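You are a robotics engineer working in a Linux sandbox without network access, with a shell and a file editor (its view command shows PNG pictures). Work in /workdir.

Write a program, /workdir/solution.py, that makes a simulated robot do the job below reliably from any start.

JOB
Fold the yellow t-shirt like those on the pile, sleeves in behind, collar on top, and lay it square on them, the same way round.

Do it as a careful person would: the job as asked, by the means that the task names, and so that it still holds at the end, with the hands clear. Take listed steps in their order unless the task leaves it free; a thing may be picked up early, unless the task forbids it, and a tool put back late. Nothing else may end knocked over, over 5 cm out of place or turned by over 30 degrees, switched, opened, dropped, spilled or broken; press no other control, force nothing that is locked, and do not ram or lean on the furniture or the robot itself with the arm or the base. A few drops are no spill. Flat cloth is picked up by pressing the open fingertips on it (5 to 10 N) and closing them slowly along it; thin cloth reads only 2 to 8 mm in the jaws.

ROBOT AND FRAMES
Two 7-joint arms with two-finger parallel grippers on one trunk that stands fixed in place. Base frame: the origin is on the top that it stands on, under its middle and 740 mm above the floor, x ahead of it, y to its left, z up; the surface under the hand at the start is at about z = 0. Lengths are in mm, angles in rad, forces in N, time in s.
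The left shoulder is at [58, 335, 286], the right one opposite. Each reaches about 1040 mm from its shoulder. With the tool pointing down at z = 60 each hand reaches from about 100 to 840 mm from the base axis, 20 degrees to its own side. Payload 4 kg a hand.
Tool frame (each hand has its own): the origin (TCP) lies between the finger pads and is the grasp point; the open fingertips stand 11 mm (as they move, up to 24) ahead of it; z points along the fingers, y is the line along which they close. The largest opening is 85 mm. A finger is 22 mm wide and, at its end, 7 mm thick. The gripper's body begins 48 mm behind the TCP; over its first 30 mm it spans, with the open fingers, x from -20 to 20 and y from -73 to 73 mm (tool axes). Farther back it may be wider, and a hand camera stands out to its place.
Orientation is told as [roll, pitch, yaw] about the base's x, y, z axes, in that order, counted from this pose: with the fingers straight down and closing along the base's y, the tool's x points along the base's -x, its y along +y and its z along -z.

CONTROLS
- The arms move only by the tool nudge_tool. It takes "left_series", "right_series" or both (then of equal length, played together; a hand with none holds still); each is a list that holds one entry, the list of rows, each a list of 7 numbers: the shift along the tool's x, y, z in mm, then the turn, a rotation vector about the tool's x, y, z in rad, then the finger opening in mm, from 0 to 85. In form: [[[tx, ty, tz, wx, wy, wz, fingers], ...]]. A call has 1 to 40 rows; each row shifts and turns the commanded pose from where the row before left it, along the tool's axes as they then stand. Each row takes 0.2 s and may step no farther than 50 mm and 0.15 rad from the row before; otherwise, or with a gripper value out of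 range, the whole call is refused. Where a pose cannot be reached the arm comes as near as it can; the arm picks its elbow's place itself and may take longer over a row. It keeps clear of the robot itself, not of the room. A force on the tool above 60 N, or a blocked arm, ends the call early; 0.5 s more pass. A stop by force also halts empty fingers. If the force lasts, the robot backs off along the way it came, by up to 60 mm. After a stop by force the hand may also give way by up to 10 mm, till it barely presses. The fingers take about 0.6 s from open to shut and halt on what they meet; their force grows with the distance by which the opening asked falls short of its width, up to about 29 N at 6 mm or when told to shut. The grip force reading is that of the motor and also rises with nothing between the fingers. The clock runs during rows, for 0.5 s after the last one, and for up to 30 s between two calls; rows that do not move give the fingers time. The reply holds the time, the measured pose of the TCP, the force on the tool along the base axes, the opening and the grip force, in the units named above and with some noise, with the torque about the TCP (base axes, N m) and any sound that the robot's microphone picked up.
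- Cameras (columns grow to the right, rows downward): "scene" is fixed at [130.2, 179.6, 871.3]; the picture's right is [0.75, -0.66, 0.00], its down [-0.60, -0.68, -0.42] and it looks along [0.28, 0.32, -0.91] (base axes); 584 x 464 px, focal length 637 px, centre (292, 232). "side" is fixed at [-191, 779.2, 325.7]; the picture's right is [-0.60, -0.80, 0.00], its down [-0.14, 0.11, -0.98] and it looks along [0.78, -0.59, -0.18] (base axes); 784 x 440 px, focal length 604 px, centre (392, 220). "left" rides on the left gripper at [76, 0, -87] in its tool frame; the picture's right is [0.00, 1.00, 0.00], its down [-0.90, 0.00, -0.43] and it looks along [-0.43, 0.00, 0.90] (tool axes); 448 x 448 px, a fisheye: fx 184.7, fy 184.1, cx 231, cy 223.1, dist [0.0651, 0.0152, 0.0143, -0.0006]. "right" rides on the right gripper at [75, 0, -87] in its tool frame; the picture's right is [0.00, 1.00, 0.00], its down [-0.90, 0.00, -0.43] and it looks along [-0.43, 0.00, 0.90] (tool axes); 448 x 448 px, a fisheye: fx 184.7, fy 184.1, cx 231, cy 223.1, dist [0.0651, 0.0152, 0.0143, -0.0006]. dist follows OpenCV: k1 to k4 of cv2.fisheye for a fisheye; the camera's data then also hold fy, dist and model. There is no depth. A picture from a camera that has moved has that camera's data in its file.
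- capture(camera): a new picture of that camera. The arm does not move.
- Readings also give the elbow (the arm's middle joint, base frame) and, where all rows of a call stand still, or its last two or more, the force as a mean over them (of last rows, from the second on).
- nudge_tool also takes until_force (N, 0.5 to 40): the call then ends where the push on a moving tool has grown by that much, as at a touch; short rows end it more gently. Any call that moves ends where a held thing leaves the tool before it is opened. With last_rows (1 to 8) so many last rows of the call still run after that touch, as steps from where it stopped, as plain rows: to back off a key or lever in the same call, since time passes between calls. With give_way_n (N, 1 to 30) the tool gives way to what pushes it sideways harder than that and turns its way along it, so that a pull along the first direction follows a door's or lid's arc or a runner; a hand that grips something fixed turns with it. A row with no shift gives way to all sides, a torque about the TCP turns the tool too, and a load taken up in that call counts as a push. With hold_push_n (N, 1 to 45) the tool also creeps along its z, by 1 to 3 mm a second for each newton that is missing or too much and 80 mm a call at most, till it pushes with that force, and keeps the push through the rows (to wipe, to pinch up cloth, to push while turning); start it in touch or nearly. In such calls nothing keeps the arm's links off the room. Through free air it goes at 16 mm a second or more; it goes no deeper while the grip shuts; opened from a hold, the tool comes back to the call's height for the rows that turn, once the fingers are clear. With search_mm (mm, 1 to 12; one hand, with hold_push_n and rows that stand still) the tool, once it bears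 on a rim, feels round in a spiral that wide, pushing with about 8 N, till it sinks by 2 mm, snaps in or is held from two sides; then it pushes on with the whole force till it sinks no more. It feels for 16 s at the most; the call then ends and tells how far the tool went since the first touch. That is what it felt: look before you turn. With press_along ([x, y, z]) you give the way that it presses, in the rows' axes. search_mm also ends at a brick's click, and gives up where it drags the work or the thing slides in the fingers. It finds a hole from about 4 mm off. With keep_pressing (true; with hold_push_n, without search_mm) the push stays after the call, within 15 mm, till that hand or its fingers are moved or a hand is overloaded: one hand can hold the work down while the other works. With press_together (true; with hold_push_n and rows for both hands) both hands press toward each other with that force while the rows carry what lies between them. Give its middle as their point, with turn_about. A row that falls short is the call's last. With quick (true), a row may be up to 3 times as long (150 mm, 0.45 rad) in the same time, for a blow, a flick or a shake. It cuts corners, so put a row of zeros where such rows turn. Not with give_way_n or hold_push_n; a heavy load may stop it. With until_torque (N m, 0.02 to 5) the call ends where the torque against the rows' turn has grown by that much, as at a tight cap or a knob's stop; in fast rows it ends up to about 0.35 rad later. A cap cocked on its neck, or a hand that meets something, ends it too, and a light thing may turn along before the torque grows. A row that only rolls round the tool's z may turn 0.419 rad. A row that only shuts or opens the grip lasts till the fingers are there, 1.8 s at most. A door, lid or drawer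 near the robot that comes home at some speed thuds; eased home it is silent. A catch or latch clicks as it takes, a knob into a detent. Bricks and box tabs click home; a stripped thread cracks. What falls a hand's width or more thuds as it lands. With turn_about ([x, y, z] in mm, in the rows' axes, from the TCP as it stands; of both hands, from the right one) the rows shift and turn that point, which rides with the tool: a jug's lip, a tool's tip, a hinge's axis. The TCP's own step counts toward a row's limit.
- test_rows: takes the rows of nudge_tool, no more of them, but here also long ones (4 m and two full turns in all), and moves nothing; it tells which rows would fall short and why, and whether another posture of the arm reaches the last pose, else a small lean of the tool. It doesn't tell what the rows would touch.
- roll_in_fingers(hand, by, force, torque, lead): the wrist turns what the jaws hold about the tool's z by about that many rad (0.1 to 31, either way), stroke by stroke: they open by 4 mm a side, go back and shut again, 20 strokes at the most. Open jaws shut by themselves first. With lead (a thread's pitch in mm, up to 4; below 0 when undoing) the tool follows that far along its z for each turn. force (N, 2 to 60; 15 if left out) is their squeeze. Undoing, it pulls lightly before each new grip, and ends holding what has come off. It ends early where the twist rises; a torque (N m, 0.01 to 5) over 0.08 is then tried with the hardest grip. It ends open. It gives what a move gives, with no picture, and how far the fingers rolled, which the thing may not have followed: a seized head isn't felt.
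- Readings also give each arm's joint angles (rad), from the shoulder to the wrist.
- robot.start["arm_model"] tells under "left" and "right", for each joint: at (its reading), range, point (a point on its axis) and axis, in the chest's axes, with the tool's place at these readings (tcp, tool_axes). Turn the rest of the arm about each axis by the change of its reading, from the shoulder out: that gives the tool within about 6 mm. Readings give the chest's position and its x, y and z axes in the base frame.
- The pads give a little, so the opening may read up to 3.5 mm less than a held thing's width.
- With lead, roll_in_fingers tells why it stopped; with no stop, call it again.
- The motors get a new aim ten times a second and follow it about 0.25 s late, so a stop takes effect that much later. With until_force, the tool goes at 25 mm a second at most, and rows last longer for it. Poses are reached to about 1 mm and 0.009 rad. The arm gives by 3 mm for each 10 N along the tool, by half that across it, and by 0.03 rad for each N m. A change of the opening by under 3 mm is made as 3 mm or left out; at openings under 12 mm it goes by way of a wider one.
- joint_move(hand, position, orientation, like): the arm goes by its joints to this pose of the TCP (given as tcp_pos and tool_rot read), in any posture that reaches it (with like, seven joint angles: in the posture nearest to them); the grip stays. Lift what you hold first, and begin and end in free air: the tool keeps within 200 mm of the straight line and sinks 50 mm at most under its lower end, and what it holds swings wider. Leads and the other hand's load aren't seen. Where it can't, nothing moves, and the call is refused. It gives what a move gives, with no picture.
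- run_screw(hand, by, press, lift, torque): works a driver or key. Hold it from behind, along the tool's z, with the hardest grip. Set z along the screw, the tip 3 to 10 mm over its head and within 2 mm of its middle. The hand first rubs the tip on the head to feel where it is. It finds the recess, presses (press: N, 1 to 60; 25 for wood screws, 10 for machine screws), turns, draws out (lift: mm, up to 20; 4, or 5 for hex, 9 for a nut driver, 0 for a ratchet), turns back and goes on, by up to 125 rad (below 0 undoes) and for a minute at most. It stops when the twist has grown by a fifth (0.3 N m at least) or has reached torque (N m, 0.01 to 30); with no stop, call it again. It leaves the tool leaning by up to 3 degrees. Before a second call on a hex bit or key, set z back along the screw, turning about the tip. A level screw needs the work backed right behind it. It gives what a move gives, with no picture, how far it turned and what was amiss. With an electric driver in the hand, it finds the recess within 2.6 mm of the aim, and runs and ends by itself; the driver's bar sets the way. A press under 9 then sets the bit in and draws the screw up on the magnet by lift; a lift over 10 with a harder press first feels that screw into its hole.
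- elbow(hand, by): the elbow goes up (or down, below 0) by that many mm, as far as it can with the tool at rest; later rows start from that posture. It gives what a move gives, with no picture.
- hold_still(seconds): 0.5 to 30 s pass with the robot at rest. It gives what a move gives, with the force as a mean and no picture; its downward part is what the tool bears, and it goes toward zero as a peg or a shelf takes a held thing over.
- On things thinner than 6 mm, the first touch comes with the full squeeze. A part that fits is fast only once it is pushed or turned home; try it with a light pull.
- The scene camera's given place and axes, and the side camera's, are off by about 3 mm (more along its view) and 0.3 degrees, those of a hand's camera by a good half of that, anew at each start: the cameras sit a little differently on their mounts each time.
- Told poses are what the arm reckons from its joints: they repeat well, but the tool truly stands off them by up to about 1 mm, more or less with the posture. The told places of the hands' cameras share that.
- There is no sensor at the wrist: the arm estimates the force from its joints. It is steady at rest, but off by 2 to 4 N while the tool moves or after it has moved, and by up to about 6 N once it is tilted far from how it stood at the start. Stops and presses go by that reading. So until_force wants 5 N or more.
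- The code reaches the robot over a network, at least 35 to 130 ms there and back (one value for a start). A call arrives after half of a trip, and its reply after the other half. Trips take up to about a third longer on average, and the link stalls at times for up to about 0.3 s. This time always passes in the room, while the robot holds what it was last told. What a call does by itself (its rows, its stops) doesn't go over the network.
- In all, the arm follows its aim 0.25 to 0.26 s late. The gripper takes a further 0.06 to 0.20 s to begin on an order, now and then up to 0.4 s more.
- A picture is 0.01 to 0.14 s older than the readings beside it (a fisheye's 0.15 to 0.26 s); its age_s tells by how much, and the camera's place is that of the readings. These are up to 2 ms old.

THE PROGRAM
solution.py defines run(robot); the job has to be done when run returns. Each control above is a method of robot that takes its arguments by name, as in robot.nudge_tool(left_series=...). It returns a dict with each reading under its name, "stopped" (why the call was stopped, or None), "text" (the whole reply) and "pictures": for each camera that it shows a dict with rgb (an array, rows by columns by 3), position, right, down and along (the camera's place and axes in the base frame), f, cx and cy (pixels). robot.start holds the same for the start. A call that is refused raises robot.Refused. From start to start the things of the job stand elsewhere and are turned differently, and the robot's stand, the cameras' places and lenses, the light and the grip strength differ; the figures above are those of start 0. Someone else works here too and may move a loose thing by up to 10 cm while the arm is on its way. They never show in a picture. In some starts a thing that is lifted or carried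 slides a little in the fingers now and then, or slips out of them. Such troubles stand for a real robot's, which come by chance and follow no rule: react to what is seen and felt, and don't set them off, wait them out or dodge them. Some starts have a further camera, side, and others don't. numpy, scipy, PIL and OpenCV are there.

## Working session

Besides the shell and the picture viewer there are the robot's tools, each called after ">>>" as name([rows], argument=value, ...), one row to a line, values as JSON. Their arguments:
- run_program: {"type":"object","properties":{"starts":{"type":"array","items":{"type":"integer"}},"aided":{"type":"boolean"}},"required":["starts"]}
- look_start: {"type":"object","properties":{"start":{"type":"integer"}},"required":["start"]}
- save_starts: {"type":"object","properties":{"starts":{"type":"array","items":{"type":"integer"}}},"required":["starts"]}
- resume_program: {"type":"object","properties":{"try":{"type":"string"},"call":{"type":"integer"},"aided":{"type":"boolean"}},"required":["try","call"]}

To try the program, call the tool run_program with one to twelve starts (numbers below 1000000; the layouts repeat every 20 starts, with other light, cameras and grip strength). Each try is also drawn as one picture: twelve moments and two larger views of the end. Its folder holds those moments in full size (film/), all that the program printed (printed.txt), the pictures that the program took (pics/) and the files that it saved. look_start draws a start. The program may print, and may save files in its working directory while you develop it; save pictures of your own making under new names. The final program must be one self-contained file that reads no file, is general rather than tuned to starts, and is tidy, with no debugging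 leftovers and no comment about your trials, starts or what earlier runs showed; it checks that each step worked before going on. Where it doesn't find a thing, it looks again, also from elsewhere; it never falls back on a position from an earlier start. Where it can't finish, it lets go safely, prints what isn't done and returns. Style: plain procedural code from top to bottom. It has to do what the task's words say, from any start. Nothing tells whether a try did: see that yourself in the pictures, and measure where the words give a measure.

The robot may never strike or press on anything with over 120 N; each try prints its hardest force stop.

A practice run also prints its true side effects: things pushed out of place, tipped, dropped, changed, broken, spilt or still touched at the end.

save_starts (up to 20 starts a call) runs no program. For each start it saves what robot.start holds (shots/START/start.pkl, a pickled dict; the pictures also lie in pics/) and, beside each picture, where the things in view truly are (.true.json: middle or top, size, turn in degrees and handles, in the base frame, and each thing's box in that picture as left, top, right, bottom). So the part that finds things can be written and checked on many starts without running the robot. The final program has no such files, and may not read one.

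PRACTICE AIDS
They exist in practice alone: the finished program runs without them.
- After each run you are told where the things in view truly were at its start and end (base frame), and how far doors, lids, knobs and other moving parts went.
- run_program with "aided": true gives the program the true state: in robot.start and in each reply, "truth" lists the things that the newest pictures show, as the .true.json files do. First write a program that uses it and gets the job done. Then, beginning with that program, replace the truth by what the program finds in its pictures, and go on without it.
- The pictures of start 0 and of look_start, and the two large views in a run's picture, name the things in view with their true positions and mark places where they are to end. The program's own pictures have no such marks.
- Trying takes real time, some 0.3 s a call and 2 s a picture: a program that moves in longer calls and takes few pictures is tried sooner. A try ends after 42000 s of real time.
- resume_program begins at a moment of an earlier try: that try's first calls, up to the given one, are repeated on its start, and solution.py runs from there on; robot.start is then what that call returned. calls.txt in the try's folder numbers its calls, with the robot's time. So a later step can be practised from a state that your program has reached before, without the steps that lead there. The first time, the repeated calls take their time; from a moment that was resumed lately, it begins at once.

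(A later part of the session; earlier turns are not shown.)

```bash
cd /workdir; md5sum solution.py dev/main.py; wc -l solution.py; cat solution.py
```

```text
b74463606dfa970419a3c27e3492ceeb  solution.py
b74463606dfa970419a3c27e3492ceeb  dev/main.py
799 solution.py
"""Folds the spread yellow t-shirt with both hands and lays it on the pile.

Each side is pinched along its fold line, lifted and drawn outward, so that the sleeve goes under.
The strip is then pinched across its middle, hung from both hands and draped onto the pile.
A hand's pose is the place of its shut fingertips, the yaw of its camera and the lean of its wrist.
"""
import itertools

import cv2
import numpy as np
from scipy import ndimage
from scipy.optimize import least_squares
from scipy.spatial import ConvexHull, cKDTree
from scipy.spatial.transform import Rotation

HANDS = ("left", "right")
UP = np.array([0.0, 0.0, 1.0])
UPRIGHT = np.zeros(3)
TOOL_DOWN = np.diag([-1.0, 1.0, -1.0])
TIP = 24.0                               # the shut fingertips stand this far ahead of the TCP
CAMERA = np.array([76.0, 0.0, -111.0])   # the hand camera, from the fingertips in tool axes

# Balls (x, y, z, radius) that fill a hand, from its fingertips in tool axes, and the trunk's post.
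HAND_BALLS = np.array([(0, 0, -20, 14), (0, 35, -70, 24), (0, -35, -70, 24), (0, 0, -115, 38), (0, 0, -170, 40),
                       (0, 0, -230, 40), (0, 0, -285, 42), (0, 0, -333, 48), (82, 0, -122, 18),
                       (55, 25, -172, 20), (55, -25, -172, 20), (-42, 0, -127, 17)], float)
POST_BALLS = np.array([(0, 0, 15, 55), (0, 0, 75, 42), *((-50, 0, z, 30) for z in range(90, 700, 30))], float)
LINK_RADIUS = 47.0
ELBOW_ROOM = 345.0  # both hands fit side by side no nearer than this to an arm's foot

CLOTH_TOP = 6.0     # height of the cloth on the table
FLARE = 20.0        # the strip widens by this much while it hangs
UNROLL = 9.0        # a side fold rolls outward by this much while the other side is laid down
INSET = 26.0        # the strip is pinched this far from its edges, over the middles of the tucked sides
GATHER = 78.0       # so much of the strip's length is drawn up between the fingers
PRESS = 9.0         # the fingertips press on the cloth with this force
HELD = 1.2          # the jaws read more than this with cloth between them

state = {}          # the newest reading, the arms' measures and the lie of the work


class Unfinished(Exception):
    """The job cannot be carried on."""


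# ---------------------------------------------------------------- geometry

def wrap(angle):
    return (angle + np.pi) % (2 * np.pi) - np.pi


def unit(v):
    return np.asarray(v, float) / np.linalg.norm(v)


def flat(v):
    return np.array([v[0], v[1], 0.0])


def heading(v):
    return np.arctan2(v[1], v[0])


def toward(angle):
    return np.array([np.cos(angle), np.sin(angle), 0.0])


def turned(v, angle):
    return Rotation.from_rotvec(np.multiply.outer(angle, UP)).apply(v)


def with_halfways(rows):
    return np.concatenate([rows, (rows[:-1] + rows[1:]) / 2])


def tool_axes(yaw, lean=UPRIGHT):
    """Tool pointing down, its camera toward yaw, its wrist leant over by the level vector lean (rad)."""
    turn = Rotation.from_rotvec(np.multiply.outer(yaw + np.pi, UP))
    return (Rotation.from_rotvec(np.cross(UP, lean)) * turn).as_matrix() @ TOOL_DOWN


def yaw_and_lean(axes):
    back = -axes[:, 2]
    side = np.hypot(back[0], back[1])
    lean = flat(back) / max(side, 1e-9) * np.arctan2(side, back[2])
    upright = tool_axes(0.0, lean).T @ axes
    return -np.arctan2(upright[1, 0], upright[0, 0]), lean


# ---------------------------------------------------------------- the arms

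def read_arms(start):
    for hand in HANDS:
        model = start["arm_model"][hand]
        points = np.array(model["point"]) + start["chest position"]
        tcp = np.array(model["tcp"]) + start["chest position"]
        upper = np.linalg.norm(points[3] - points[1])
        fore = np.linalg.norm(points[5] - points[3])
        bend = model["range"][3][1]
        state[hand] = dict(shoulder=np.array([*points[0][:2], points[1][2]]), upper=upper, fore=fore,
                           wrist=np.linalg.norm(tcp - points[5]) + TIP, bow=model["range"][5][1],
                           shortest=np.sqrt(upper ** 2 + fore ** 2 + 2 * upper * fore * np.cos(bend)),
                           sense=model["axis"][6][2] / -model["tool_axes"][2][2])


def wrist_and_elbow(hand, tip, lean):
    """Where these joints stand with the elbow up; takes arrays of poses too."""
    arm = state[hand]
    angle = np.linalg.norm(lean, axis=-1, keepdims=True)
    wrist = tip + arm["wrist"] * (lean * np.sinc(angle / np.pi) + UP * np.cos(angle))
    length = np.linalg.norm(wrist - arm["shoulder"], axis=-1, keepdims=True)
    along = (wrist - arm["shoulder"]) / length
    rise = UP - along * along[..., 2:]
    rise = rise / np.linalg.norm(rise, axis=-1, keepdims=True)
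    cos = np.clip((arm["upper"] ** 2 + length ** 2 - arm["fore"] ** 2) / (2 * arm["upper"] * length), -1, 1)
    return wrist, arm["shoulder"] + arm["upper"] * (cos * along + np.sqrt(1 - cos ** 2) * rise)


def reach_margin(hand, tip, lean=UPRIGHT):
    """By how many mm the arm is inside its reach there."""
    arm = state[hand]
    wrist, elbow = wrist_and_elbow(hand, tip, lean)
    length = np.linalg.norm(wrist - arm["shoulder"], axis=-1)
    bow = np.arccos(np.clip(np.sum((wrist - elbow) * (tip - wrist), -1) / arm["fore"] / arm["wrist"], -1, 1))
    return np.minimum.reduce([length - arm["shortest"], arm["upper"] + arm["fore"] - length,
                              200 * (arm["bow"] - bow)])


def twist_of(hand, tip, yaw, lean):
    """The last joint's turn from the middle of its range, where the camera points away from the arm's foot."""
    return wrap(yaw - heading((wrist_and_elbow(hand, tip, lean)[0] - state[hand]["shoulder"]).T))


def arm_balls(hand, tips, yaws, leans):
    """For a row of poses, the balls that fill the hand, the arm's links and its column."""
    shoulder = state[hand]["shoulder"]
    wrists, elbows = wrist_and_elbow(hand, tips, leans)
    shares = np.linspace(0, 1, 8)[:, None, None]
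    parts = [(tips + np.einsum("kij,bj->bki", tool_axes(yaws, leans), HAND_BALLS[:, :3]), HAND_BALLS[:, 3]),
             (np.vstack([shoulder + shares * (elbows - shoulder), elbows + shares * (wrists - elbows)]), LINK_RADIUS),
             (flat(shoulder) + shares * shoulder[2] * UP + 0 * tips, LINK_RADIUS)]
    return [np.dstack([places, np.ones(places.shape[:2]) * np.reshape(radii, (-1, 1))]) for places, radii in parts]


def crowding(balls, others, gap):
    """For each pose, by how much the two sets of balls come nearer than that gap."""
    apart = np.linalg.norm(balls[:, None, :, :3] - others[None, :, :, :3], axis=-1)
    lack = np.maximum(gap + balls[:, None, :, 3] + others[None, :, :, 3] - apart, 0)
    return np.sqrt(np.sum(lack ** 2, axis=(0, 1)))


# ---------------------------------------------------------------- moving

def keep(reply):
    state["reading"] = reply
    return reply


def pose(hand):
    reading = state["reading"]
    axes = Rotation.from_euler("xyz", reading[hand + "_tool_rot"]).as_matrix() @ TOOL_DOWN
    return (np.array(reading[hand + "_tcp_pos"]) + TIP * axes[:, 2], *yaw_and_lean(axes))


def raised(goal, height):
    return (goal[0] + height * UP, *goal[1:])


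def rows_for(hand, steps):
    tip, yaw, lean = pose(hand)
    axes = tool_axes(yaw, lean)
    tcp = tip - TIP * axes[:, 2]
    rows = []
    for tip, yaw, lean, opening in steps:
        next_axes = tool_axes(yaw, lean)
        next_tcp = tip - TIP * next_axes[:, 2]
        turn = Rotation.from_matrix(axes.T @ next_axes).as_rotvec()
        rows.append([float(n) for n in (*axes.T @ (next_tcp - tcp), *turn, opening)])
        tcp, axes = next_tcp, next_axes
    return rows


def move(robot, paths, opening, step=40.0):
    """Takes the hands together through their lists of poses and tells whether they arrived."""
    steps = {hand: [] for hand in paths}
    last = {hand: pose(hand) for hand in paths}
    twist = {hand: state["reading"][hand + "_joint angles"][6] * state[hand]["sense"] for hand in paths}
    for goals in zip(*paths.values()):
        legs, count = {}, 1
        for hand, (tip, yaw, lean) in zip(paths, goals):
            tip0, yaw0, lean0 = last[hand]
            turn = wrap(yaw - yaw0)
            swing = wrap(twist_of(hand, tip, yaw, lean) - twist_of(hand, *last[hand]) - turn)
            if opening > 0 and abs(twist[hand] + turn + swing) > np.pi:
                turn -= 2 * np.pi * np.sign(twist[hand] + turn + swing)
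            twist[hand] += turn + swing
            legs[hand] = (tip - tip0, turn, lean - lean0)
            count = max(count, int(np.ceil(max(np.linalg.norm(tip - tip0) / step,
                                               (abs(turn) + np.linalg.norm(lean - lean0)) / 0.135))))
        for hand, (shift, turn, tilt) in legs.items():
            tip0, yaw0, lean0 = last[hand]
            steps[hand] += [(tip0 + shift * f, yaw0 + turn * f, lean0 + tilt * f, opening)
                            for f in np.arange(1, count + 1) / count]
            last[hand] = steps[hand][-1][:3]
    for first in range(0, len(steps[hand]), 36):
        batch = {hand: steps[hand][first:first + 36] for hand in paths}
        reply = keep(robot.nudge_tool(**{hand + "_series": [rows_for(hand, batch[hand])] for hand in paths}))
        if reply["stopped"] or any(np.linalg.norm(pose(hand)[0] - batch[hand][-1][0]) > 7 for hand in paths):
            return False
    return True


def settle(robot, hand):
    """Brings a strayed elbow back over the line from the shoulder to the wrist."""
    reading = state["reading"]
    joints = reading[hand + "_joint angles"]
    if abs(joints[2]) < 0.6:
        return
    tip, yaw, lean = pose(hand)
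    sense = state[hand]["sense"]
    bearing = heading(wrist_and_elbow(hand, tip, lean)[0] - state[hand]["shoulder"])
    like = [sense * bearing, 0.3, 0.0, joints[3], 0.0, joints[5], sense * twist_of(hand, tip, yaw, lean)]
    try:
        keep(robot.joint_move(hand=hand, position=list(reading[hand + "_tcp_pos"]),
                              orientation=list(reading[hand + "_tool_rot"]), like=[float(q) for q in like]))
    except robot.Refused:
        pass


def park(robot, hand):
    """Takes the hand up and out of the other hand's way."""
    place = flat(state[hand]["shoulder"]) + 400 * state["along"] + 200 * UP
    if np.linalg.norm(pose(hand)[0] - place) > 10:
        move(robot, {hand: [(place, heading(state["along"]), UPRIGHT)]}, 85)
        settle(robot, hand)


# ---------------------------------------------------------------- seeing

def picture_from(robot, camera):
    return robot.capture(camera=camera)["pictures"][camera]


def pixel_of(picture, points):
    offset = points - np.asarray(picture["position"])
    x, y, z = (offset @ np.asarray(picture[axis]) for axis in ("right", "down", "along"))
    if picture.get("model") == "fisheye":
        radius = np.maximum(np.hypot(x, y), 1e-6)
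        angle = np.arctan2(radius, z)
        scale = angle * (1 + sum(k * angle ** (2 * i + 2) for i, k in enumerate(picture["dist"]))) / radius
        seen = angle < 1.1
    else:
        scale, seen = 1 / np.maximum(z, 1), z > 1
    column = picture["cx"] + picture["f"] * x * scale
    row = picture["cy"] + picture.get("fy", picture["f"]) * y * scale
    return np.where(seen, column, -9).astype(np.float32), np.where(seen, row, -9).astype(np.float32)


def top_view(picture, centre, height, half, mm):
    """The picture laid onto a level square at that height: its colours and the place under each cell."""
    ticks = np.arange(-half, half + mm / 2, mm)
    xs, ys = np.meshgrid(centre[0] + ticks, centre[1] + ticks)
    places = np.dstack([xs, ys, np.full_like(xs, height)])
    rgb = cv2.remap(np.ascontiguousarray(picture["rgb"]), *pixel_of(picture, places), cv2.INTER_LINEAR)
    return cv2.GaussianBlur(rgb.astype(np.float32), (0, 0), 0.8), places * (1, 1, 0)


def warmth(rgb):
    return (rgb[..., 0] - rgb[..., 2]) / (np.maximum(rgb[..., 0], rgb[..., 2]) + 5)


def yellow_cells(rgb):
    tint = warmth(rgb)
    lit = (rgb[..., 0] > 30) & (rgb[..., 1] > 0.5 * rgb[..., 0])
    cloth, table = tint[lit & (tint > 0.55)], tint[lit & (tint > 0.05) & (tint < 0.48)]
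    if cloth.size < 50 or table.size < 50:
        return lit & (tint > 0.55)
    return lit & (tint > max(0.5, (np.median(cloth) + np.median(table)) / 2))


def blue_cells(rgb):
    tint = warmth(rgb)
    bare = (rgb[..., 0] > 70) & (tint > 0.05) & (tint < 0.48)
    table = np.median(rgb[bare], axis=0) if bare.any() else np.array([160.0, 140.0, 120.0])
    return (rgb[..., 2] > 28) & (tint < warmth(table) - 0.24) & (rgb[..., 1] / table[1] > 1.16 * rgb[..., 0] / table[0])


def largest_patch(cells):
    labels, count = ndimage.label(ndimage.binary_opening(cells, iterations=2))
    if count == 0:
        return np.zeros_like(cells)
    return ndimage.binary_fill_holes(labels == 1 + np.argmax(np.bincount(labels.ravel())[1:]))


def patch_in(picture, colour, centre, height, half, mm, least=4000):
    """The places covered by the biggest patch of that colour round this centre, or None."""
    rgb, places = top_view(picture, centre, height, half, mm)
    patch = largest_patch(colour(rgb))
    return places[patch] if patch.sum() * mm ** 2 > least else None


def locate(pictures, colour, height):
    """Rough place of the biggest patch of that colour ahead of the robot, or None."""
    cells = False
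    for picture in pictures:
        rgb, places = top_view(picture, (400, 0), height, 900, 5.0)
        cells = cells | colour(rgb) & (np.abs(places[..., 0] - 400) < 450)
    patch = largest_patch(cells)
    return places[patch].mean(0) if patch.sum() * 25 > 4000 else None


def table_direction(pictures, place):
    """Of the directions square to the table's grain and edges, the one that leads toward this place."""
    total = 0
    for picture in pictures:
        rgb, _ = top_view(picture, place, 0.0, 450, 2.0)
        bare = ndimage.binary_erosion((rgb[..., 0] > 50) & (warmth(rgb) > 0.05) & ~yellow_cells(rgb), iterations=6)
        grey = np.log(rgb.sum(-1) + 10)
        slope = ndimage.gaussian_filter(grey, 1.5, order=(0, 1)) + 1j * ndimage.gaussian_filter(grey, 1.5, order=(1, 0))
        grain = ndimage.gaussian_filter(np.minimum(np.abs(slope), 0.01) * np.exp(2j * np.angle(slope)), 5)
        total += np.sum((np.abs(grain) * np.exp(2j * np.angle(grain)))[bare])
    return toward(heading(place) + wrap(np.angle(total) - 4 * heading(place)) / 4)


def mirror_axis(points, angles):
    """Of these directions through the points' middle, the one that mirrors them best."""
    offsets = points - points.mean(0)
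    cells = np.round(offsets[:, :2] / 2).astype(int)
    size = np.abs(cells).max() * 2
    grid = np.zeros((2 * size + 1, 2 * size + 1), np.float32)
    grid[cells[:, 0] + size, cells[:, 1] + size] = 1
    scores = []
    for axis in map(toward, angles):
        image = (2 * np.outer(offsets[::7] @ axis, axis) - offsets[::7])[:, :2] / 2 + size
< truncated lines 339-528 >
...)),
                             *(room_margin(corner + shifts, pile) + 25 for corner in corners),
                             rest @ way - abs(turn) * np.linalg.norm(ends[0] - ends[1]) / 2 + 20,
                             55 - np.abs(rest @ np.cross(way, UP))])
    shift = shifts[np.argmax(np.minimum(fit, 18) - 0.02 * np.linalg.norm(shifts, axis=1))]
    return shift if fit[len(shifts) // 2] < 5 and np.linalg.norm(shift) > 15 else None


def plan_stroke(ends, yaws, way, keys):
    """Both hands' poses as they carry the line between ends through keys of (middle, turn, wished lean).

    The first key hovers and the second one pinches. The wrists lean as wished along way, as far as
    reach and room allow. Any other lean changes gently, so that the hands neither meet nor twist the cloth.
    """
    middles, turns, wishes = (np.array(column) for column in zip(*keys))
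    tips = [middles + turned(end - ends.mean(0), turns) for end in ends]
    yaws = [yaw + turns for yaw in yaws]
    ways, bars = turned(way, turns), turned(unit(ends[0] - ends[1]), turns)
    firmness = np.where(np.arange(len(keys)) == 1, 200, 12)

    def leans_of(x):
        return [forward[:, None] * ways + side[:, None] * bars for forward, side in x.reshape(2, 2, -1)]

    def faults(x):
        poses = [[with_halfways(rows) for rows in hand] for hand in zip(tips, yaws, leans_of(x))]
        balls = [arm_balls(hand, *poses[i]) for i, hand in enumerate(HANDS)]
        found = [2 * crowding(balls[0][0], balls[1][0], 10), crowding(balls[0][1], balls[1][1], 45)]
        for i, (forward, side) in enumerate(x.reshape(2, 2, -1)):
            found += [np.maximum(20 - reach_margin(HANDS[i], poses[i][0], poses[i][2]), 0),
                      crowding(balls[i][0], balls[1 - i][1], 45),
                      crowding(balls[i][0], np.vstack([balls[0][2], balls[1][2]]), 20),
                      crowding(np.vstack(balls[i][:2]), POST_BALLS[:, None], 20),
                      60 * np.maximum(np.abs(twist_of(HANDS[i], *poses[i])) - 2.4, 0),
                      firmness * (forward - wishes), 50 * np.diff(forward - wishes),
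                      8 * side, 20 * (side - side[1]), 80 * np.diff(side), [200 * max(abs(side[1]) - 0.42, 0)]]
        return np.concatenate(found)

    guesses = [np.array([[sense * wishes, 0 * wishes + side] for side in (0.2, -0.2)]).ravel() for sense in (1, -1)]
    fits = [least_squares(faults, guess, bounds=(-0.9, 0.9), max_nfev=30, ftol=1e-3) for guess in guesses]
    leans = leans_of(min(fits, key=lambda fit: fit.cost).x)
    return {hand: list(zip(tips[i], yaws[i], leans[i])) for i, hand in enumerate(HANDS)}


def plan_tuck(ends, out, flap, spot, turn):
    """Lifts the fold line inward till the flap hangs free, then lays it outward at its spot."""
    line = np.cross(out, UP)
    yaws = [min((heading(line), heading(-line)), key=lambda yaw: abs(twist_of(hand, end, yaw, UPRIGHT)))
            for hand, end in zip(HANDS, ends)]
    middle = ends.mean(0)
    back = max(50, flap - 10 - (spot - middle) @ out + 200 * abs(turn))
    top = middle - back * out
    keys = [(middle + 100 * UP, 0, 0), (middle, 0, 0), (middle - 0.12 * back * out + 45 * UP, 0, 0),
            (middle - 0.5 * back * out + 0.8 * flap * UP, 0, 0), *[(top + (flap - 5) * UP, 0, 0)] * 2]
    run = np.linalg.norm(spot - top)
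    for way, height in ((10, flap - 22), (40, flap - 34), (run / 2, flap / 2 + 10),
                        (run - 35, 42), (run - 10, 20), (run, 10)):
        keys.append((top + (spot - top) * way / run + height * UP, turn * way / run, 0.35 * (way / run) ** 2))
    keys.append((spot + 15 * turned(out, turn) + 95 * UP, turn, 0.2))
    return plan_stroke(ends, yaws, out, keys)


def plan_drape(strip, pile):
    """Hangs the strip by its middle, brushes its ends over the pile's collar edge and lays it down."""
    shoulders = rim(strip["x"], strip["y"], 0.85 * np.percentile(strip["x"], (1, 99))).mean()
    cross = shoulders / 2 - 5
    xs = [side * (rim(strip["y"], side * strip["x"], [cross])[0] - INSET) for side in (-1, 1)]
    ends = by_hand([strip["origin"] + cross * strip["up"] + x * strip["right"] for x in xs])
    yaw = heading((ends[0] - ends[1]) * (1 if state["near"] == "left" else -1))
    middle, turn = ends.mean(0), wrap(heading(pile["up"]) - heading(strip["up"]))
    hang, top, edge = strip["length"] - cross - GATHER / 2 + 7, pile["top"], pile["length"] / 2
    end = edge - GATHER / 2 + 3

    def over_pile(way, height, lean=0.0):
        return pile["middle"] - way * pile["up"] + height * UP, turn, lean

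    high = hang + top + 15
    above = over_pile(40 - edge, high)[0]
    keys = [(middle + height * UP, 0, 0) for height in (100, 0, 40, 110, high)]
    keys += [((middle + high * UP) * (1 - f) + above * f, turn * f, 0) for f in np.linspace(0.2, 1, 5)]
    keys += [over_pile(-edge - 32, high), over_pile(-edge - 32, hang + top - 37),
             over_pile(20 - edge, hang + top - 37), over_pile(70 - edge, hang + top - 50),
             over_pile(end - 46, top + 85, 0.1), over_pile(end - 21, top + 48, 0.2),
             over_pile(end - 5, top + 27, 0.3), over_pile(end + 1, top + 17, 0.35), over_pile(end + 12, top + 100, 0.2)]
    return plan_stroke(ends, (yaw, yaw), -strip["up"], keys)


# ---------------------------------------------------------------- handling cloth

def holding(hands=all):
    return hands(HELD < state["reading"][hand + "_grip_width"] < 15 for hand in HANDS)


def follow(robot, stroke, keys, step=22.0, hands=all):
    """Carries the cloth through these keys of the stroke, and tells whether all (or any) hands still have it."""
    if not move(robot, {hand: [stroke[hand][key] for key in keys] for hand in HANDS}, 0, step):
        gaps = [sum(np.linalg.norm(stroke[hand][key][0] - pose(hand)[0]) for hand in HANDS) for key in keys]
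        for key in keys[np.argmin(gaps) + 1:] or keys[-1:]:
            if holding(hands):
                move(robot, {hand: [stroke[hand][key]] for hand in HANDS}, 0, step)
    return holding(hands)


def let_go(robot, goals):
    """Opens the fingers, draws them off the cloth along themselves and goes on to these poses."""
    paths = {}
    for hand in HANDS:
        tip, yaw, lean = pose(hand)
        back = -tool_axes(yaw, lean)[:, 2]
        shift = flat(goals[hand][0] - tip)
        paths[hand] = [(tip + way * back + share * shift, yaw, lean)
                       for way, share in ((0.7, 0), (1.4, 0), (2.1, 0), (12, 0.3), (25, 0.7))] + [goals[hand]]
    if not move(robot, paths, 28, 30):
        move(robot, {hand: [goals[hand]] for hand in HANDS}, 28, 30)


def take_hold(robot, stroke, shirt, opening, watch):
    """Pinches the cloth and lifts it a little; tells whether both hands have it. With watch, not if it has moved."""
    above = {hand: stroke[hand][0] for hand in HANDS}
    park(robot, state["far"])
    move(robot, {state["near"]: [above[state["near"]]]}, opening)
    settle(robot, state["near"])
    move(robot, {state["far"]: [above[state["far"]]]}, opening)
    arrived = True
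    for height in (50, 8):
        arrived = move(robot, {hand: [raised(stroke[hand][1], height)] for hand in HANDS}, opening)
        if height == 50 and watch and has_moved(robot, shirt):
            arrived = False
            break
    if arrived:
        rows = [[0, 0, 0, 0, 0, 0, opening]] * 4
        rows += [[0.7 * (-1) ** k, 0, 0, 0, 0, 0, opening * (1 - k / 8)] for k in range(1, 9)] + [[0] * 7] * 2
        keep(robot.nudge_tool(left_series=[rows], right_series=[rows], hold_push_n=PRESS))
        if holding():
            if follow(robot, stroke, [2]):
                return True
            move(robot, {hand: [raised(stroke[hand][1], 12)] for hand in HANDS}, 0, 22)
    let_go(robot, above)
    return False


def slide(robot, shirt, shift):
    """Draws the spread shirt over the table under the open fingertips."""
    hand, way = state["near"], unit(shift)
    place = shirt["points"].mean(0) + 85 * way
    yaw = min((heading(way), heading(-way)), key=lambda yaw: abs(twist_of(hand, place + shift / 2, yaw, UPRIGHT)))
    if move(robot, {hand: [(place + 80 * UP, yaw, UPRIGHT), (place - 6 * UP, yaw, UPRIGHT)]}, 85):
        count = int(np.ceil(np.linalg.norm(shift) / 12))
        rows = [[0, 0, 0, 0, 0, 0, 85]] * 5 + [[*map(float, tool_axes(yaw).T @ shift / count), 0, 0, 0, 85]] * count
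        keep(robot.nudge_tool(**{hand + "_series": [rows]}, hold_push_n=8))
    move(robot, {hand: [raised(pose(hand), 80)]}, 85)


# ---------------------------------------------------------------- the job

def lies_as_before(shirt, before):
    return before is not None and np.linalg.norm(shirt["origin"] - before["origin"]) < 6


def fold_sides(robot, shirt, pile):
    """Tucks the sides under till the shirt is a strip that fits the pile, and returns that strip."""
    half, span, length = (pile["width"] - FLARE) / 2, np.ptp(shirt["x"]) / 2, shirt["length"]
    before = goal = None
    for _ in range(10):
        if abs(shirt["length"] - length) > 40:
            raise Unfinished("the t-shirt lies crumpled")
        sides = [side for side in (-1, 1) if np.percentile(side * shirt["x"], 99.9) > half + 20]
        if not sides:
            return shirt
        side = min(sides, key=lambda side: side * shirt["right"] @ state["along"])
        out, up = side * shirt["right"], shirt["up"]
        crease = half - UNROLL if len(sides) == 2 else half
        ends = crease_ends(shirt, side * crease)
        spot, turn, shift = ends.mean(0) + 8 * out, 0.0, None
        if len(sides) == 2:
            body = crease + rim(shirt["y"], -side * shirt["x"], [length / 4])[0]
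            goal = goal or choose_spot(ends, out, 2 * half - UNROLL, body, pile)
            spot, turn = goal[0], wrap(goal[1] - heading(out))
            shift = choose_shift(shirt, ends, out, spot, turn, pile)
        place = shirt["points"].mean(0)
        if shift is not None:
            slide(robot, shirt, shift)
            place = place + shift
        else:
            stroke = plan_tuck(ends, out, span - crease, spot, turn)
            if take_hold(robot, stroke, shirt, 36, not lies_as_before(shirt, before)):
                if follow(robot, stroke, range(3, 6), 25, any):
                    follow(robot, stroke, range(6, 12), 22, any)
                    place, up = spot - (35 * len(sides) + 45) * turned(out, turn), turned(up, turn)
                    let_go(robot, {hand: stroke[hand][-1] for hand in HANDS})
                else:
                    let_go(robot, {hand: raised(pose(hand), 40) for hand in HANDS})
        before, shirt = shirt, look_at_shirt(robot, place, up)
    raise Unfinished("the sides are not folded in")


def glimpse_pile(robot, pile):
    """The pile as it lies now, seen from where the hands are."""
    for camera in (*HANDS, "scene"):
        points = patch_in(picture_from(robot, camera), blue_cells, pile["middle"], pile["height"], 260, 1.0)
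        seen = None if points is None else measure_pile(points, pile["height"])
        if seen and abs(seen["width"] - pile["width"]) + abs(seen["length"] - pile["length"]) < 25:
            return seen
    return pile


def lay_on_pile(robot, strip, pile):
    """Folds the strip in half onto the pile and returns the pile as last seen."""
    before = None
    for _ in range(4):
        stroke = plan_drape(strip, pile)
        if take_hold(robot, stroke, strip, GATHER, not lies_as_before(strip, before)):
            break
        before, strip = strip, look_at_shirt(robot, strip["points"].mean(0), strip["up"])
    else:
        raise Unfinished("the strip cannot be taken up; the t-shirt is not on the pile")
    for may_repeat in (True, False):
        if not (follow(robot, stroke, range(3, 11), 28, any) and follow(robot, stroke, range(11, 18), 20, any)):
            raise Unfinished("the t-shirt slipped from both hands")
        if not (may_repeat and holding() and has_moved(robot, pile)):
            break
        follow(robot, stroke, [*range(16, 12, -1), *range(9, 3, -1)], 28)
        pile = glimpse_pile(robot, pile)
        stroke = plan_drape(strip, pile)
    let_go(robot, {hand: stroke[hand][-1] for hand in HANDS})
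    return pile


def inspect(robot, pile):
    """Clears the hands, checks the laid shirt and returns by how many mm each edge stands out over the pile's."""
    near = state["near"]
    tip, yaw, lean = pose(near)
    move(robot, {near: [(tip + 100 * state["along"] + 60 * UP, yaw, lean)]}, 28)
    for hand in (near, state["far"], near):
        park(robot, hand)
    picture = look_over(robot, state["far"], pile["middle"], pile["top"] + 300)
    points = patch_in(picture, yellow_cells, pile["middle"], pile["top"] + 10, 260, 1.0)
    if points is None or has_moved(robot, pile):
        raise Unfinished("the t-shirt does not cover the pile")
    x, y = ((points - pile["middle"]) @ pile[axis] for axis in ("right", "up"))
    edges = np.array([np.percentile(side * offsets, 99.9) - pile[size] / 2
                      for offsets, size in ((x, "width"), (y, "length")) for side in (-1, 1)])
    if np.abs([*edges, edges[:2].sum(), edges[2:].sum()]).max() > 25:
        raise Unfinished("the t-shirt lies on the pile, but its edges are off by %s mm" % np.round(edges))
    if len(points) < 0.78 * np.ptp(x) * np.ptp(y):
        raise Unfinished("the t-shirt lies on the pile, but it is not square")
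    if max(neck_dent(x, y, middle) for middle in range(-20, 21, 4)) < 3:
        raise Unfinished("the t-shirt lies on the pile, but its collar is not in the middle")
    return edges


def do_job(robot):
    place = search(robot, yellow_cells, CLOTH_TOP, "the yellow t-shirt")
    state["near"], state["far"] = HANDS if place[1] > 0 else HANDS[::-1]
    state["along"] = table_direction([robot.start["pictures"][camera] for camera in ("scene", *HANDS)], place)
    pile = look_at_pile(robot, search(robot, blue_cells, 30.0, "the pile"))
    shirt = look_at_shirt(robot, place)
    state["feet"] = [np.zeros(3), *(flat(state[hand]["shoulder"]) for hand in HANDS)]
    across = np.vstack([*state["feet"], shirt["points"], pile["points"]]) @ np.cross(UP, state["along"])
    state["table"] = (min(across.min(), across[:3].min() - LINK_RADIUS),
                      max(across.max(), across[:3].max() + LINK_RADIUS))
    strip = fold_sides(robot, shirt, pile)
    park(robot, state["near"])
    pile = lay_on_pile(robot, strip, look_at_pile(robot, pile["middle"], pile["height"]))
    edges = inspect(robot, pile)
    print("The t-shirt lies folded on the pile; its edges are within %.0f mm of the pile's." % np.abs(edges).max())


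def run(robot):
    keep(robot.start)
    read_arms(robot.start)
    try:
        do_job(robot)
    except (Unfinished, robot.Refused) as reason:
        print("Not done:", reason)
        if any(state["reading"][hand + "_grip_width"] < 15 for hand in HANDS):
            let_go(robot, {hand: raised(pose(hand), 80) for hand in HANDS})
```

```bash
cd /workdir; ls; ls dev; cat dev/final.py; cat dev/t_lean.py
```

```text
dev
pics
runs
shots
solution.py
start0
summ.py
base.py
col.py
e1.py
e2.py
e3.py
ends.py
exp.py
final.py
flap2.py
flaps.py
hang.py
k1.py
lib0.py
lib1.py
looks.py
main.py
maps.py
maps2.py
mkresume.py
mont.py
old
resume.py
resume_data.py
sides.py
slides.py
steps.py
steps_flip.py
t_all.py
t_blue.py
t_dir.py
t_end.py
t_gaps.py
t_lean.py
t_moved.py
t_neat.py
t_perc.py
t_pile.py
t_plan.py
t_plan2.py
t_plan3.py
t_plan4.py
t_plan5.py
t_rand.py
t_replay.py
t_sph.py
true_outline.py
vis.py
wrap.py
wrap_resume.py
x1.py
zoom.py
import sys, glob, json, os, re, cv2, numpy as np
sys.path.insert(0,'/workdir/dev')
from vis import loadpic, truth, ortho
import base as b
# usage: final.py out run... : last overhead picture of each run in the true pile's frame
def pile_of(n):
    T=truth(n%20); p=T.get('folded blue t-shirt')
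    if p is None: return np.array([111,145,0.]), np.radians(143+90), None
    return b.flat(p['centre']), np.radians(p['yaw']+90), T.get('folded green t-shirt')
ims=[]
for run in sys.argv[2:]:
    n=int(run.split('start')[1]); c,a,g=pile_of(n); up=b.toward(a); r=np.cross(up,b.UP)
    best=None
    for f in sorted(glob.glob(f'/workdir/runs/{run}/pics/*_[lr]*.png'))[-4:]:
        p=loadpic(f); d=np.linalg.norm(b.flat(p['position'])-c)
        if p['position'][2]>250 and (best is None or d<=best[0]+5): best=(d,p)
    p=best[1]; K=0.55; N=480
    rgb=ortho(p,c,r,-up,N,N,K,z=50); m=b.largest_patch(b.yellow_cells(cv2.GaussianBlur(rgb.astype(np.float32),(0,0),1.2)))
    im=np.clip(rgb[:,:,::-1]*(200/max(np.percentile(rgb[...,0][m],70),1) if m.any() else 1),0,255).astype(np.uint8).copy()
    px=lambda x,y:(int(N/2+x/K),int(N/2-y/K))
    cv2.rectangle(im,px(-81.5,89),px(81.5,-89),(255,0,0),1)
    txt=''
    if m.any():
        yy,xx=np.nonzero(m); x=(xx-N/2)*K; y=(N/2-yy)*K
        rect=cv2.minAreaRect(np.c_[x,y].astype(np.float32)); ang=(rect[2]+45)%90-45
        txt='L%+.0f R%+.0f T%+.0f B%+.0f  %.0fx%.0f f%.2f a%.0f'%(-x.min()-81.5,x.max()-81.5,y.max()-89,-y.min()-89,np.ptp(x),np.ptp(y),m.sum()*K*K/np.ptp(x)/np.ptp(y),ang)
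    print(run,txt)
    cv2.putText(im,run,(5,18),0,0.6,(0,0,255),2); cv2.putText(im,txt,(5,472),0,0.6,(0,0,255),2); ims.append(im)
while len(ims)%4 and len(ims)>4: ims.append(ims[0]*0)
cv2.imwrite('/workdir/pics/'+sys.argv[1],np.vstack([np.hstack(ims[i:i+4]) for i in range(0,len(ims),4)]))
import sys,os,glob,re,pickle; sys.path.insert(0,'/workdir/dev')
os.environ['OMP_NUM_THREADS']=os.environ['OPENBLAS_NUM_THREADS']='1'
__name__='x'
exec(open('/workdir/dev/t_replay.py').read())
__name__='__main__'
from vis import loadpic
runs={int(d.split('start')[1])%20:os.path.basename(d) for d in sorted(glob.glob('/workdir/runs/02[12]_*'))}
def lean(k):
    strip,pile=replay(runs[k]); st=plan_drape(strip,pile)
    hs=sorted(HANDS,key=lambda h:st[h][17][0]@pile['right'])
    return [float(st[h][17][2]@-pile['up']) for h in hs]
if not os.path.exists('/tmp/leans.pkl'):
    from multiprocessing import Pool
    with Pool(2) as P: pickle.dump(P.map(lean,range(20)),open('/tmp/leans.pkl','wb'))
LE=pickle.load(open('/tmp/leans.pkl','rb')); rows=[]
for d in sorted(sum((glob.glob(f'/workdir/runs/{p}_*') for p in sys.argv[1:]),[])):
    n=int(d.split('start')[1]); p=truth(n%20).get('folded blue t-shirt') or dict(centre=[111,145,30],yaw=143)
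    c=flat(p['centre']); up=toward(np.radians(p['yaw']+90)); r=np.cross(up,UP)
    pic=min((q for q in map(loadpic,sorted(glob.glob(d+'/pics/*_[lr]*.png'))[-7:]) if q['position'][2]>300),key=lambda q:np.linalg.norm(flat(q['position'])-c))
    P=patch_in(pic,yellow_cells,c,52,200,1.0); x,y=(P-c)@r,(P-c)@up
    tips=[]
    for s in (-1,1):
        m=(s*x>20)&(s*x<70); k=np.argmax(np.where(m,y,-999)); tips.append((x[k],y[k]))
    fold=[-rim(x,-y,[s*45])[0] for s in (-1,1)]; mid=(rim(y,x,[-70])[0]-rim(y,-x,[-70])[0])/2
    off=3*('/021_' in d)
    rows.append((*LE[n%20],tips[0][1]-off,tips[1][1]-off,fold[0]-off,fold[1]-off,(tips[0][0]+tips[1][0])/2,mid))
A=np.array(rows); print(len(A))
def fit(name,X,y):
    X=np.c_[X,np.ones(len(y))]; b,*_=np.linalg.lstsq(X,y,rcond=None); res=y-X@b; se=np.sqrt(np.diag(np.linalg.inv(X.T@X))*res.var()); print(name,'coef',b.round(1),'+-',se.round(1),'sd %.1f -> %.1f'%(y.std(),res.std()),'mean %.1f'%y.mean())
for name,j in (('left tip y',2),('right tip y',3),('left fold y',4),('right fold y',5),('collar x',6),('fold x',7)): fit(name,A[:,:2],A[:,j])
fit('tip diff',A[:,0]-A[:,1],A[:,2]-A[:,3]); fit('fold diff',A[:,0]-A[:,1],A[:,4]-A[:,5])
print(np.round(LE,2).tolist())
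```

```bash
cd /workdir; sed -n 339,528p solution.py
```

```text
def rim(along, out, marks):
    """How far a patch reaches outward at each of these marks along it."""
    return np.array([out[np.abs(along - mark) < 3].max(initial=out.min()) for mark in marks])


def neck_dent(x, y, middle=0.0):
    """How deeply the outline dips between the collar's tips, if the neck is there."""
    return rim(x, y, middle + np.array([-42, 0, 42])) @ (0.5, -1, 0.5)


def collar_direction(points):
    """Of the spread shirt: along its axis, toward the end with the sleeves."""
    up = toward(mirror_axis(points, np.radians(np.arange(0, 180, 2.0))))
    offsets = points - points.mean(0)
    x, y = np.abs(offsets @ np.cross(up, UP)), offsets @ up
    return up * np.sign(y[x > 0.85 * x.max()].mean())


def measure_shirt(points, up):
    """Axes and outline of the shirt, sides folded or not; its origin is on the hem, below the collar's middle."""
    for _ in range(2):
        x, y = points @ np.cross(up, UP), points @ up
        marks = np.linspace(y.min() + 25, y.min() + 0.48 * np.ptp(y), 24)
        middles = (rim(y, x, marks) - rim(y, -x, marks)) / 2
        up = turned(up, -np.median((middles[12:] - middles[:12]) / (marks[12] - marks[0])))
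    right = np.cross(up, UP)
    x, y = points @ right, points @ up
    marks = np.arange(-120, 121, 2.0) + (x[y > y.max() - 10].min() + x[y > y.max() - 10].max()) / 2
    tops = np.maximum(rim(x, y, marks), y.max() - 40)
    windows = np.lib.stride_tricks.sliding_window_view(tops, 57)
    notch = np.minimum(windows[:, 5], windows[:, -6]) - windows[:, 28]
    centre = marks[28 + np.argmax(notch - 2 * np.abs(windows - windows[:, ::-1]).mean(1))]
    off = np.abs(x - centre)
    hem = np.percentile(y[off < off.min() + 40], 0.2)
    return dict(points=points, origin=centre * right + hem * up, up=up, right=right, x=x - centre, y=y - hem,
                length=y.max() - hem, colour=yellow_cells, height=CLOTH_TOP)


def measure_pile(points, height):
    """Middle, collar direction and size of the folded shirt that covers these places; None if it is none."""
    angles = np.radians(cv2.minAreaRect(points[:, :2].astype(np.float32))[2] + 90 * np.arange(4))
    offsets = points - points.mean(0)
    dents = [neck_dent(offsets @ np.cross(up, UP), offsets @ up) for up in map(toward, angles)]
    up = toward(mirror_axis(points, angles[np.argmax(dents)] + np.radians(np.arange(-10, 10.1, 0.5))))
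    right = np.cross(up, UP)
    (x0, x1), (y0, y1) = (np.percentile(points @ axis, (0.1, 99.9)) for axis in (right, up))
    if np.diff(np.sort(dents))[-1] < 2.5 or len(points) < 0.8 * (x1 - x0) * (y1 - y0):
        return None
    return dict(points=points, middle=right * (x0 + x1) / 2 + up * (y0 + y1) / 2, up=up, right=right,
                width=x1 - x0 + 12, length=y1 - y0 + 12, colour=blue_cells, height=height, top=height + 8)


# ---------------------------------------------------------------- looking

def look_over(robot, hand, place, height):
    """A picture from the hand's camera, held that high over this place."""
    out = unit(flat(place - state[hand]["shoulder"]))
    choices = []
    for swing, back in itertools.product((0.0, 0.8, -0.8, 1.6, -1.6), (0.0, 0.15, 0.3, -0.15)):
        yaw, lean = heading(out) + swing, -back * out
        tip = flat(place) + height * UP - 0.5 * height * back * out - tool_axes(yaw, lean) @ CAMERA
        choices.append((min(reach_margin(hand, tip, lean), 25) - 10 * abs(back) - 2 * abs(swing), (tip, yaw, lean)))
    move(robot, {hand: [max(choices, key=lambda choice: choice[0])[1]]}, 85)
    keep(robot.hold_still(seconds=0.5))
    return picture_from(robot, hand)


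def search(robot, colour, height, name):
    """Rough place of a thing; the hands turn their cameras round till it shows."""
    for _ in range(4):
        place = locate([picture_from(robot, camera) for camera in ("scene", *HANDS)], colour, height)
        if place is not None:
            return place
        for hand in HANDS:
            tip, yaw, _ = pose(hand)
            move(robot, {hand: [(flat(tip) + max(tip[2], 260) * UP, yaw + np.pi / 2, UPRIGHT)]}, 85)
    raise Unfinished(name + " is not to be seen")


def look_at_shirt(robot, place, up=None):
    park(robot, state["far"])
    for _ in range(4):
        points = patch_in(look_over(robot, state["near"], place, 400), yellow_cells, place, CLOTH_TOP, 360, 1.5)
        if points is None:
            place = search(robot, yellow_cells, CLOTH_TOP, "the yellow t-shirt")
        elif np.linalg.norm(points.mean(0) - place) > 50:
            place = points.mean(0)
        else:
            return measure_shirt(points, collar_direction(points) if up is None else up)
    raise Unfinished("the yellow t-shirt cannot be made out")


def pile_height(robot, place):
    """Height of the pile's outline, where the sight lines from two views of it cross."""
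    cameras, slopes = [], []
    for offset in (150 * state["along"], UPRIGHT):
        picture = look_over(robot, state["far"], place + offset, 330)
        points = patch_in(picture, blue_cells, place, 0.0, 260, 1.5)
        if points is None:
            return None
        cameras.append(points.mean(0))
        slopes.append((flat(picture["position"]) - points.mean(0)) / picture["position"][2])
    spread = slopes[1] - slopes[0]
    return (cameras[0] - cameras[1]) @ spread / (spread @ spread)


def look_at_pile(robot, place, height=None):
    for attempt in range(4):
        height = height or pile_height(robot, place)
        if height:
            picture = look_over(robot, state["far"], place + 25 * attempt * state["along"], height + 300)
            points = patch_in(picture, blue_cells, place, height, 220, 1.0)
            if points is not None:
                pile = measure_pile(points, height)
                if pile and np.linalg.norm(pile["middle"] - place) < 40:
                    return pile
                place = points.mean(0)
                continue
        place = search(robot, blue_cells, height or 30.0, "the pile")
    raise Unfinished("the pile cannot be made out")


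def has_moved(robot, thing):
    """Whether the thing now shows just outside the outline that it had when it was measured."""
    outline = cKDTree(thing["points"][::3])
    for camera in ("scene", *HANDS):
        picture = picture_from(robot, camera)
        points = patch_in(picture, thing["colour"], thing["points"].mean(0), thing["height"], 300, 3.0, 700)
        if points is not None:
            slant = np.linalg.norm(points - flat(picture["position"]), axis=1) / picture["position"][2]
            outside = outline.query(points)[0]
            if np.sum((outside > 12 + 14 * slant) & (outside < 110)) > 50:
                return True
    return False


# ---------------------------------------------------------------- planning

def room_margin(places, pile):
    """How far cloth at these places stays from the pile, the robot's feet and the table's known limits."""
    offset = places - pile["middle"]
    gap = np.hypot(np.maximum(np.abs(offset @ pile["right"]) - pile["width"] / 2, 0),
                   np.maximum(np.abs(offset @ pile["up"]) - pile["length"] / 2, 0)) - 20
    feet = [np.linalg.norm(places - foot, axis=-1) - 60 for foot in state["feet"]]
    across = places @ np.cross(UP, state["along"])
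    return np.minimum.reduce([gap, *feet, across - state["table"][0], state["table"][1] - across])


def by_hand(places):
    """The two places, the left hand's first."""
    return np.array(sorted(places, key=lambda place: -place[1]))


def crease_ends(shirt, x):
    """The pinch points, at shoulder and hem, of the fold line that runs up the shirt at x."""
    return by_hand([shirt["origin"] + x * shirt["right"] + y * shirt["up"]
                    for y in (rim(shirt["x"], shirt["y"], [x])[0] - 18, 13)])


def shifts_around():
    ticks = np.arange(-320, 321, 8.0)
    return np.array([(x, y, 0) for x in ticks for y in ticks])


def choose_spot(ends, out, width, body, pile):
    """Where the first fold is to lie and which way it is to face, so that both hands also reach the second one."""
    shifts = shifts_around()
    spots, near_foot, choices = ends.mean(0) + shifts, flat(state[state["near"]]["shoulder"]), []
    for turn in np.radians(np.arange(-25, 26, 5.0)):
        way, bar = turned(out, turn), turned(ends[0] - ends[1], turn) / 2
        margins = [room_margin(spots + share * bar + depth * way, pile)
                   for share in np.linspace(-1, 1, 7) for depth in (12, 12 - body)]
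        margins.append(np.linalg.norm(spots - width / 2 * way - near_foot, axis=1) - ELBOW_ROOM)
        for hand, places in zip(HANDS, (spots + bar, spots - bar)):
            margins += [reach_margin(hand, places + 10 * UP) + 30, reach_margin(hand, places - width * way + 20 * UP)]
        merit = np.minimum(np.minimum.reduce(margins), 25) - 25 * abs(turn) - 0.01 * np.linalg.norm(shifts, axis=1)
        choices.append((merit.max(), spots[np.argmax(merit)], heading(way)))
    return max(choices, key=lambda choice: choice[0])[1:]


def choose_shift(shirt, ends, out, spot, turn, pile):
    """The slide after which both hands reach the first fold line and can draw it to its spot; None if needless."""
    shifts = shifts_around()
    way, rest = turned(out, turn / 2), spot - ends.mean(0) - shifts
    corners = shirt["points"][ConvexHull(shirt["points"][:, :2]).vertices]
    fit = np.minimum.reduce([*(reach_margin(hand, end + shifts + 20 * UP) for hand, end in zip(HANDS, ends)),
                             *(room_margin(corner + shifts, pile) + 25 for corner in corners),
                             rest @ way - abs(turn) * np.linalg.norm(ends[0] - ends[1]) / 2 + 20,
                             55 - np.abs(rest @ np.cross(way, UP))])
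    shift = shifts[np.argmax(np.minimum(fit, 18) - 0.02 * np.linalg.norm(shifts, axis=1))]
```

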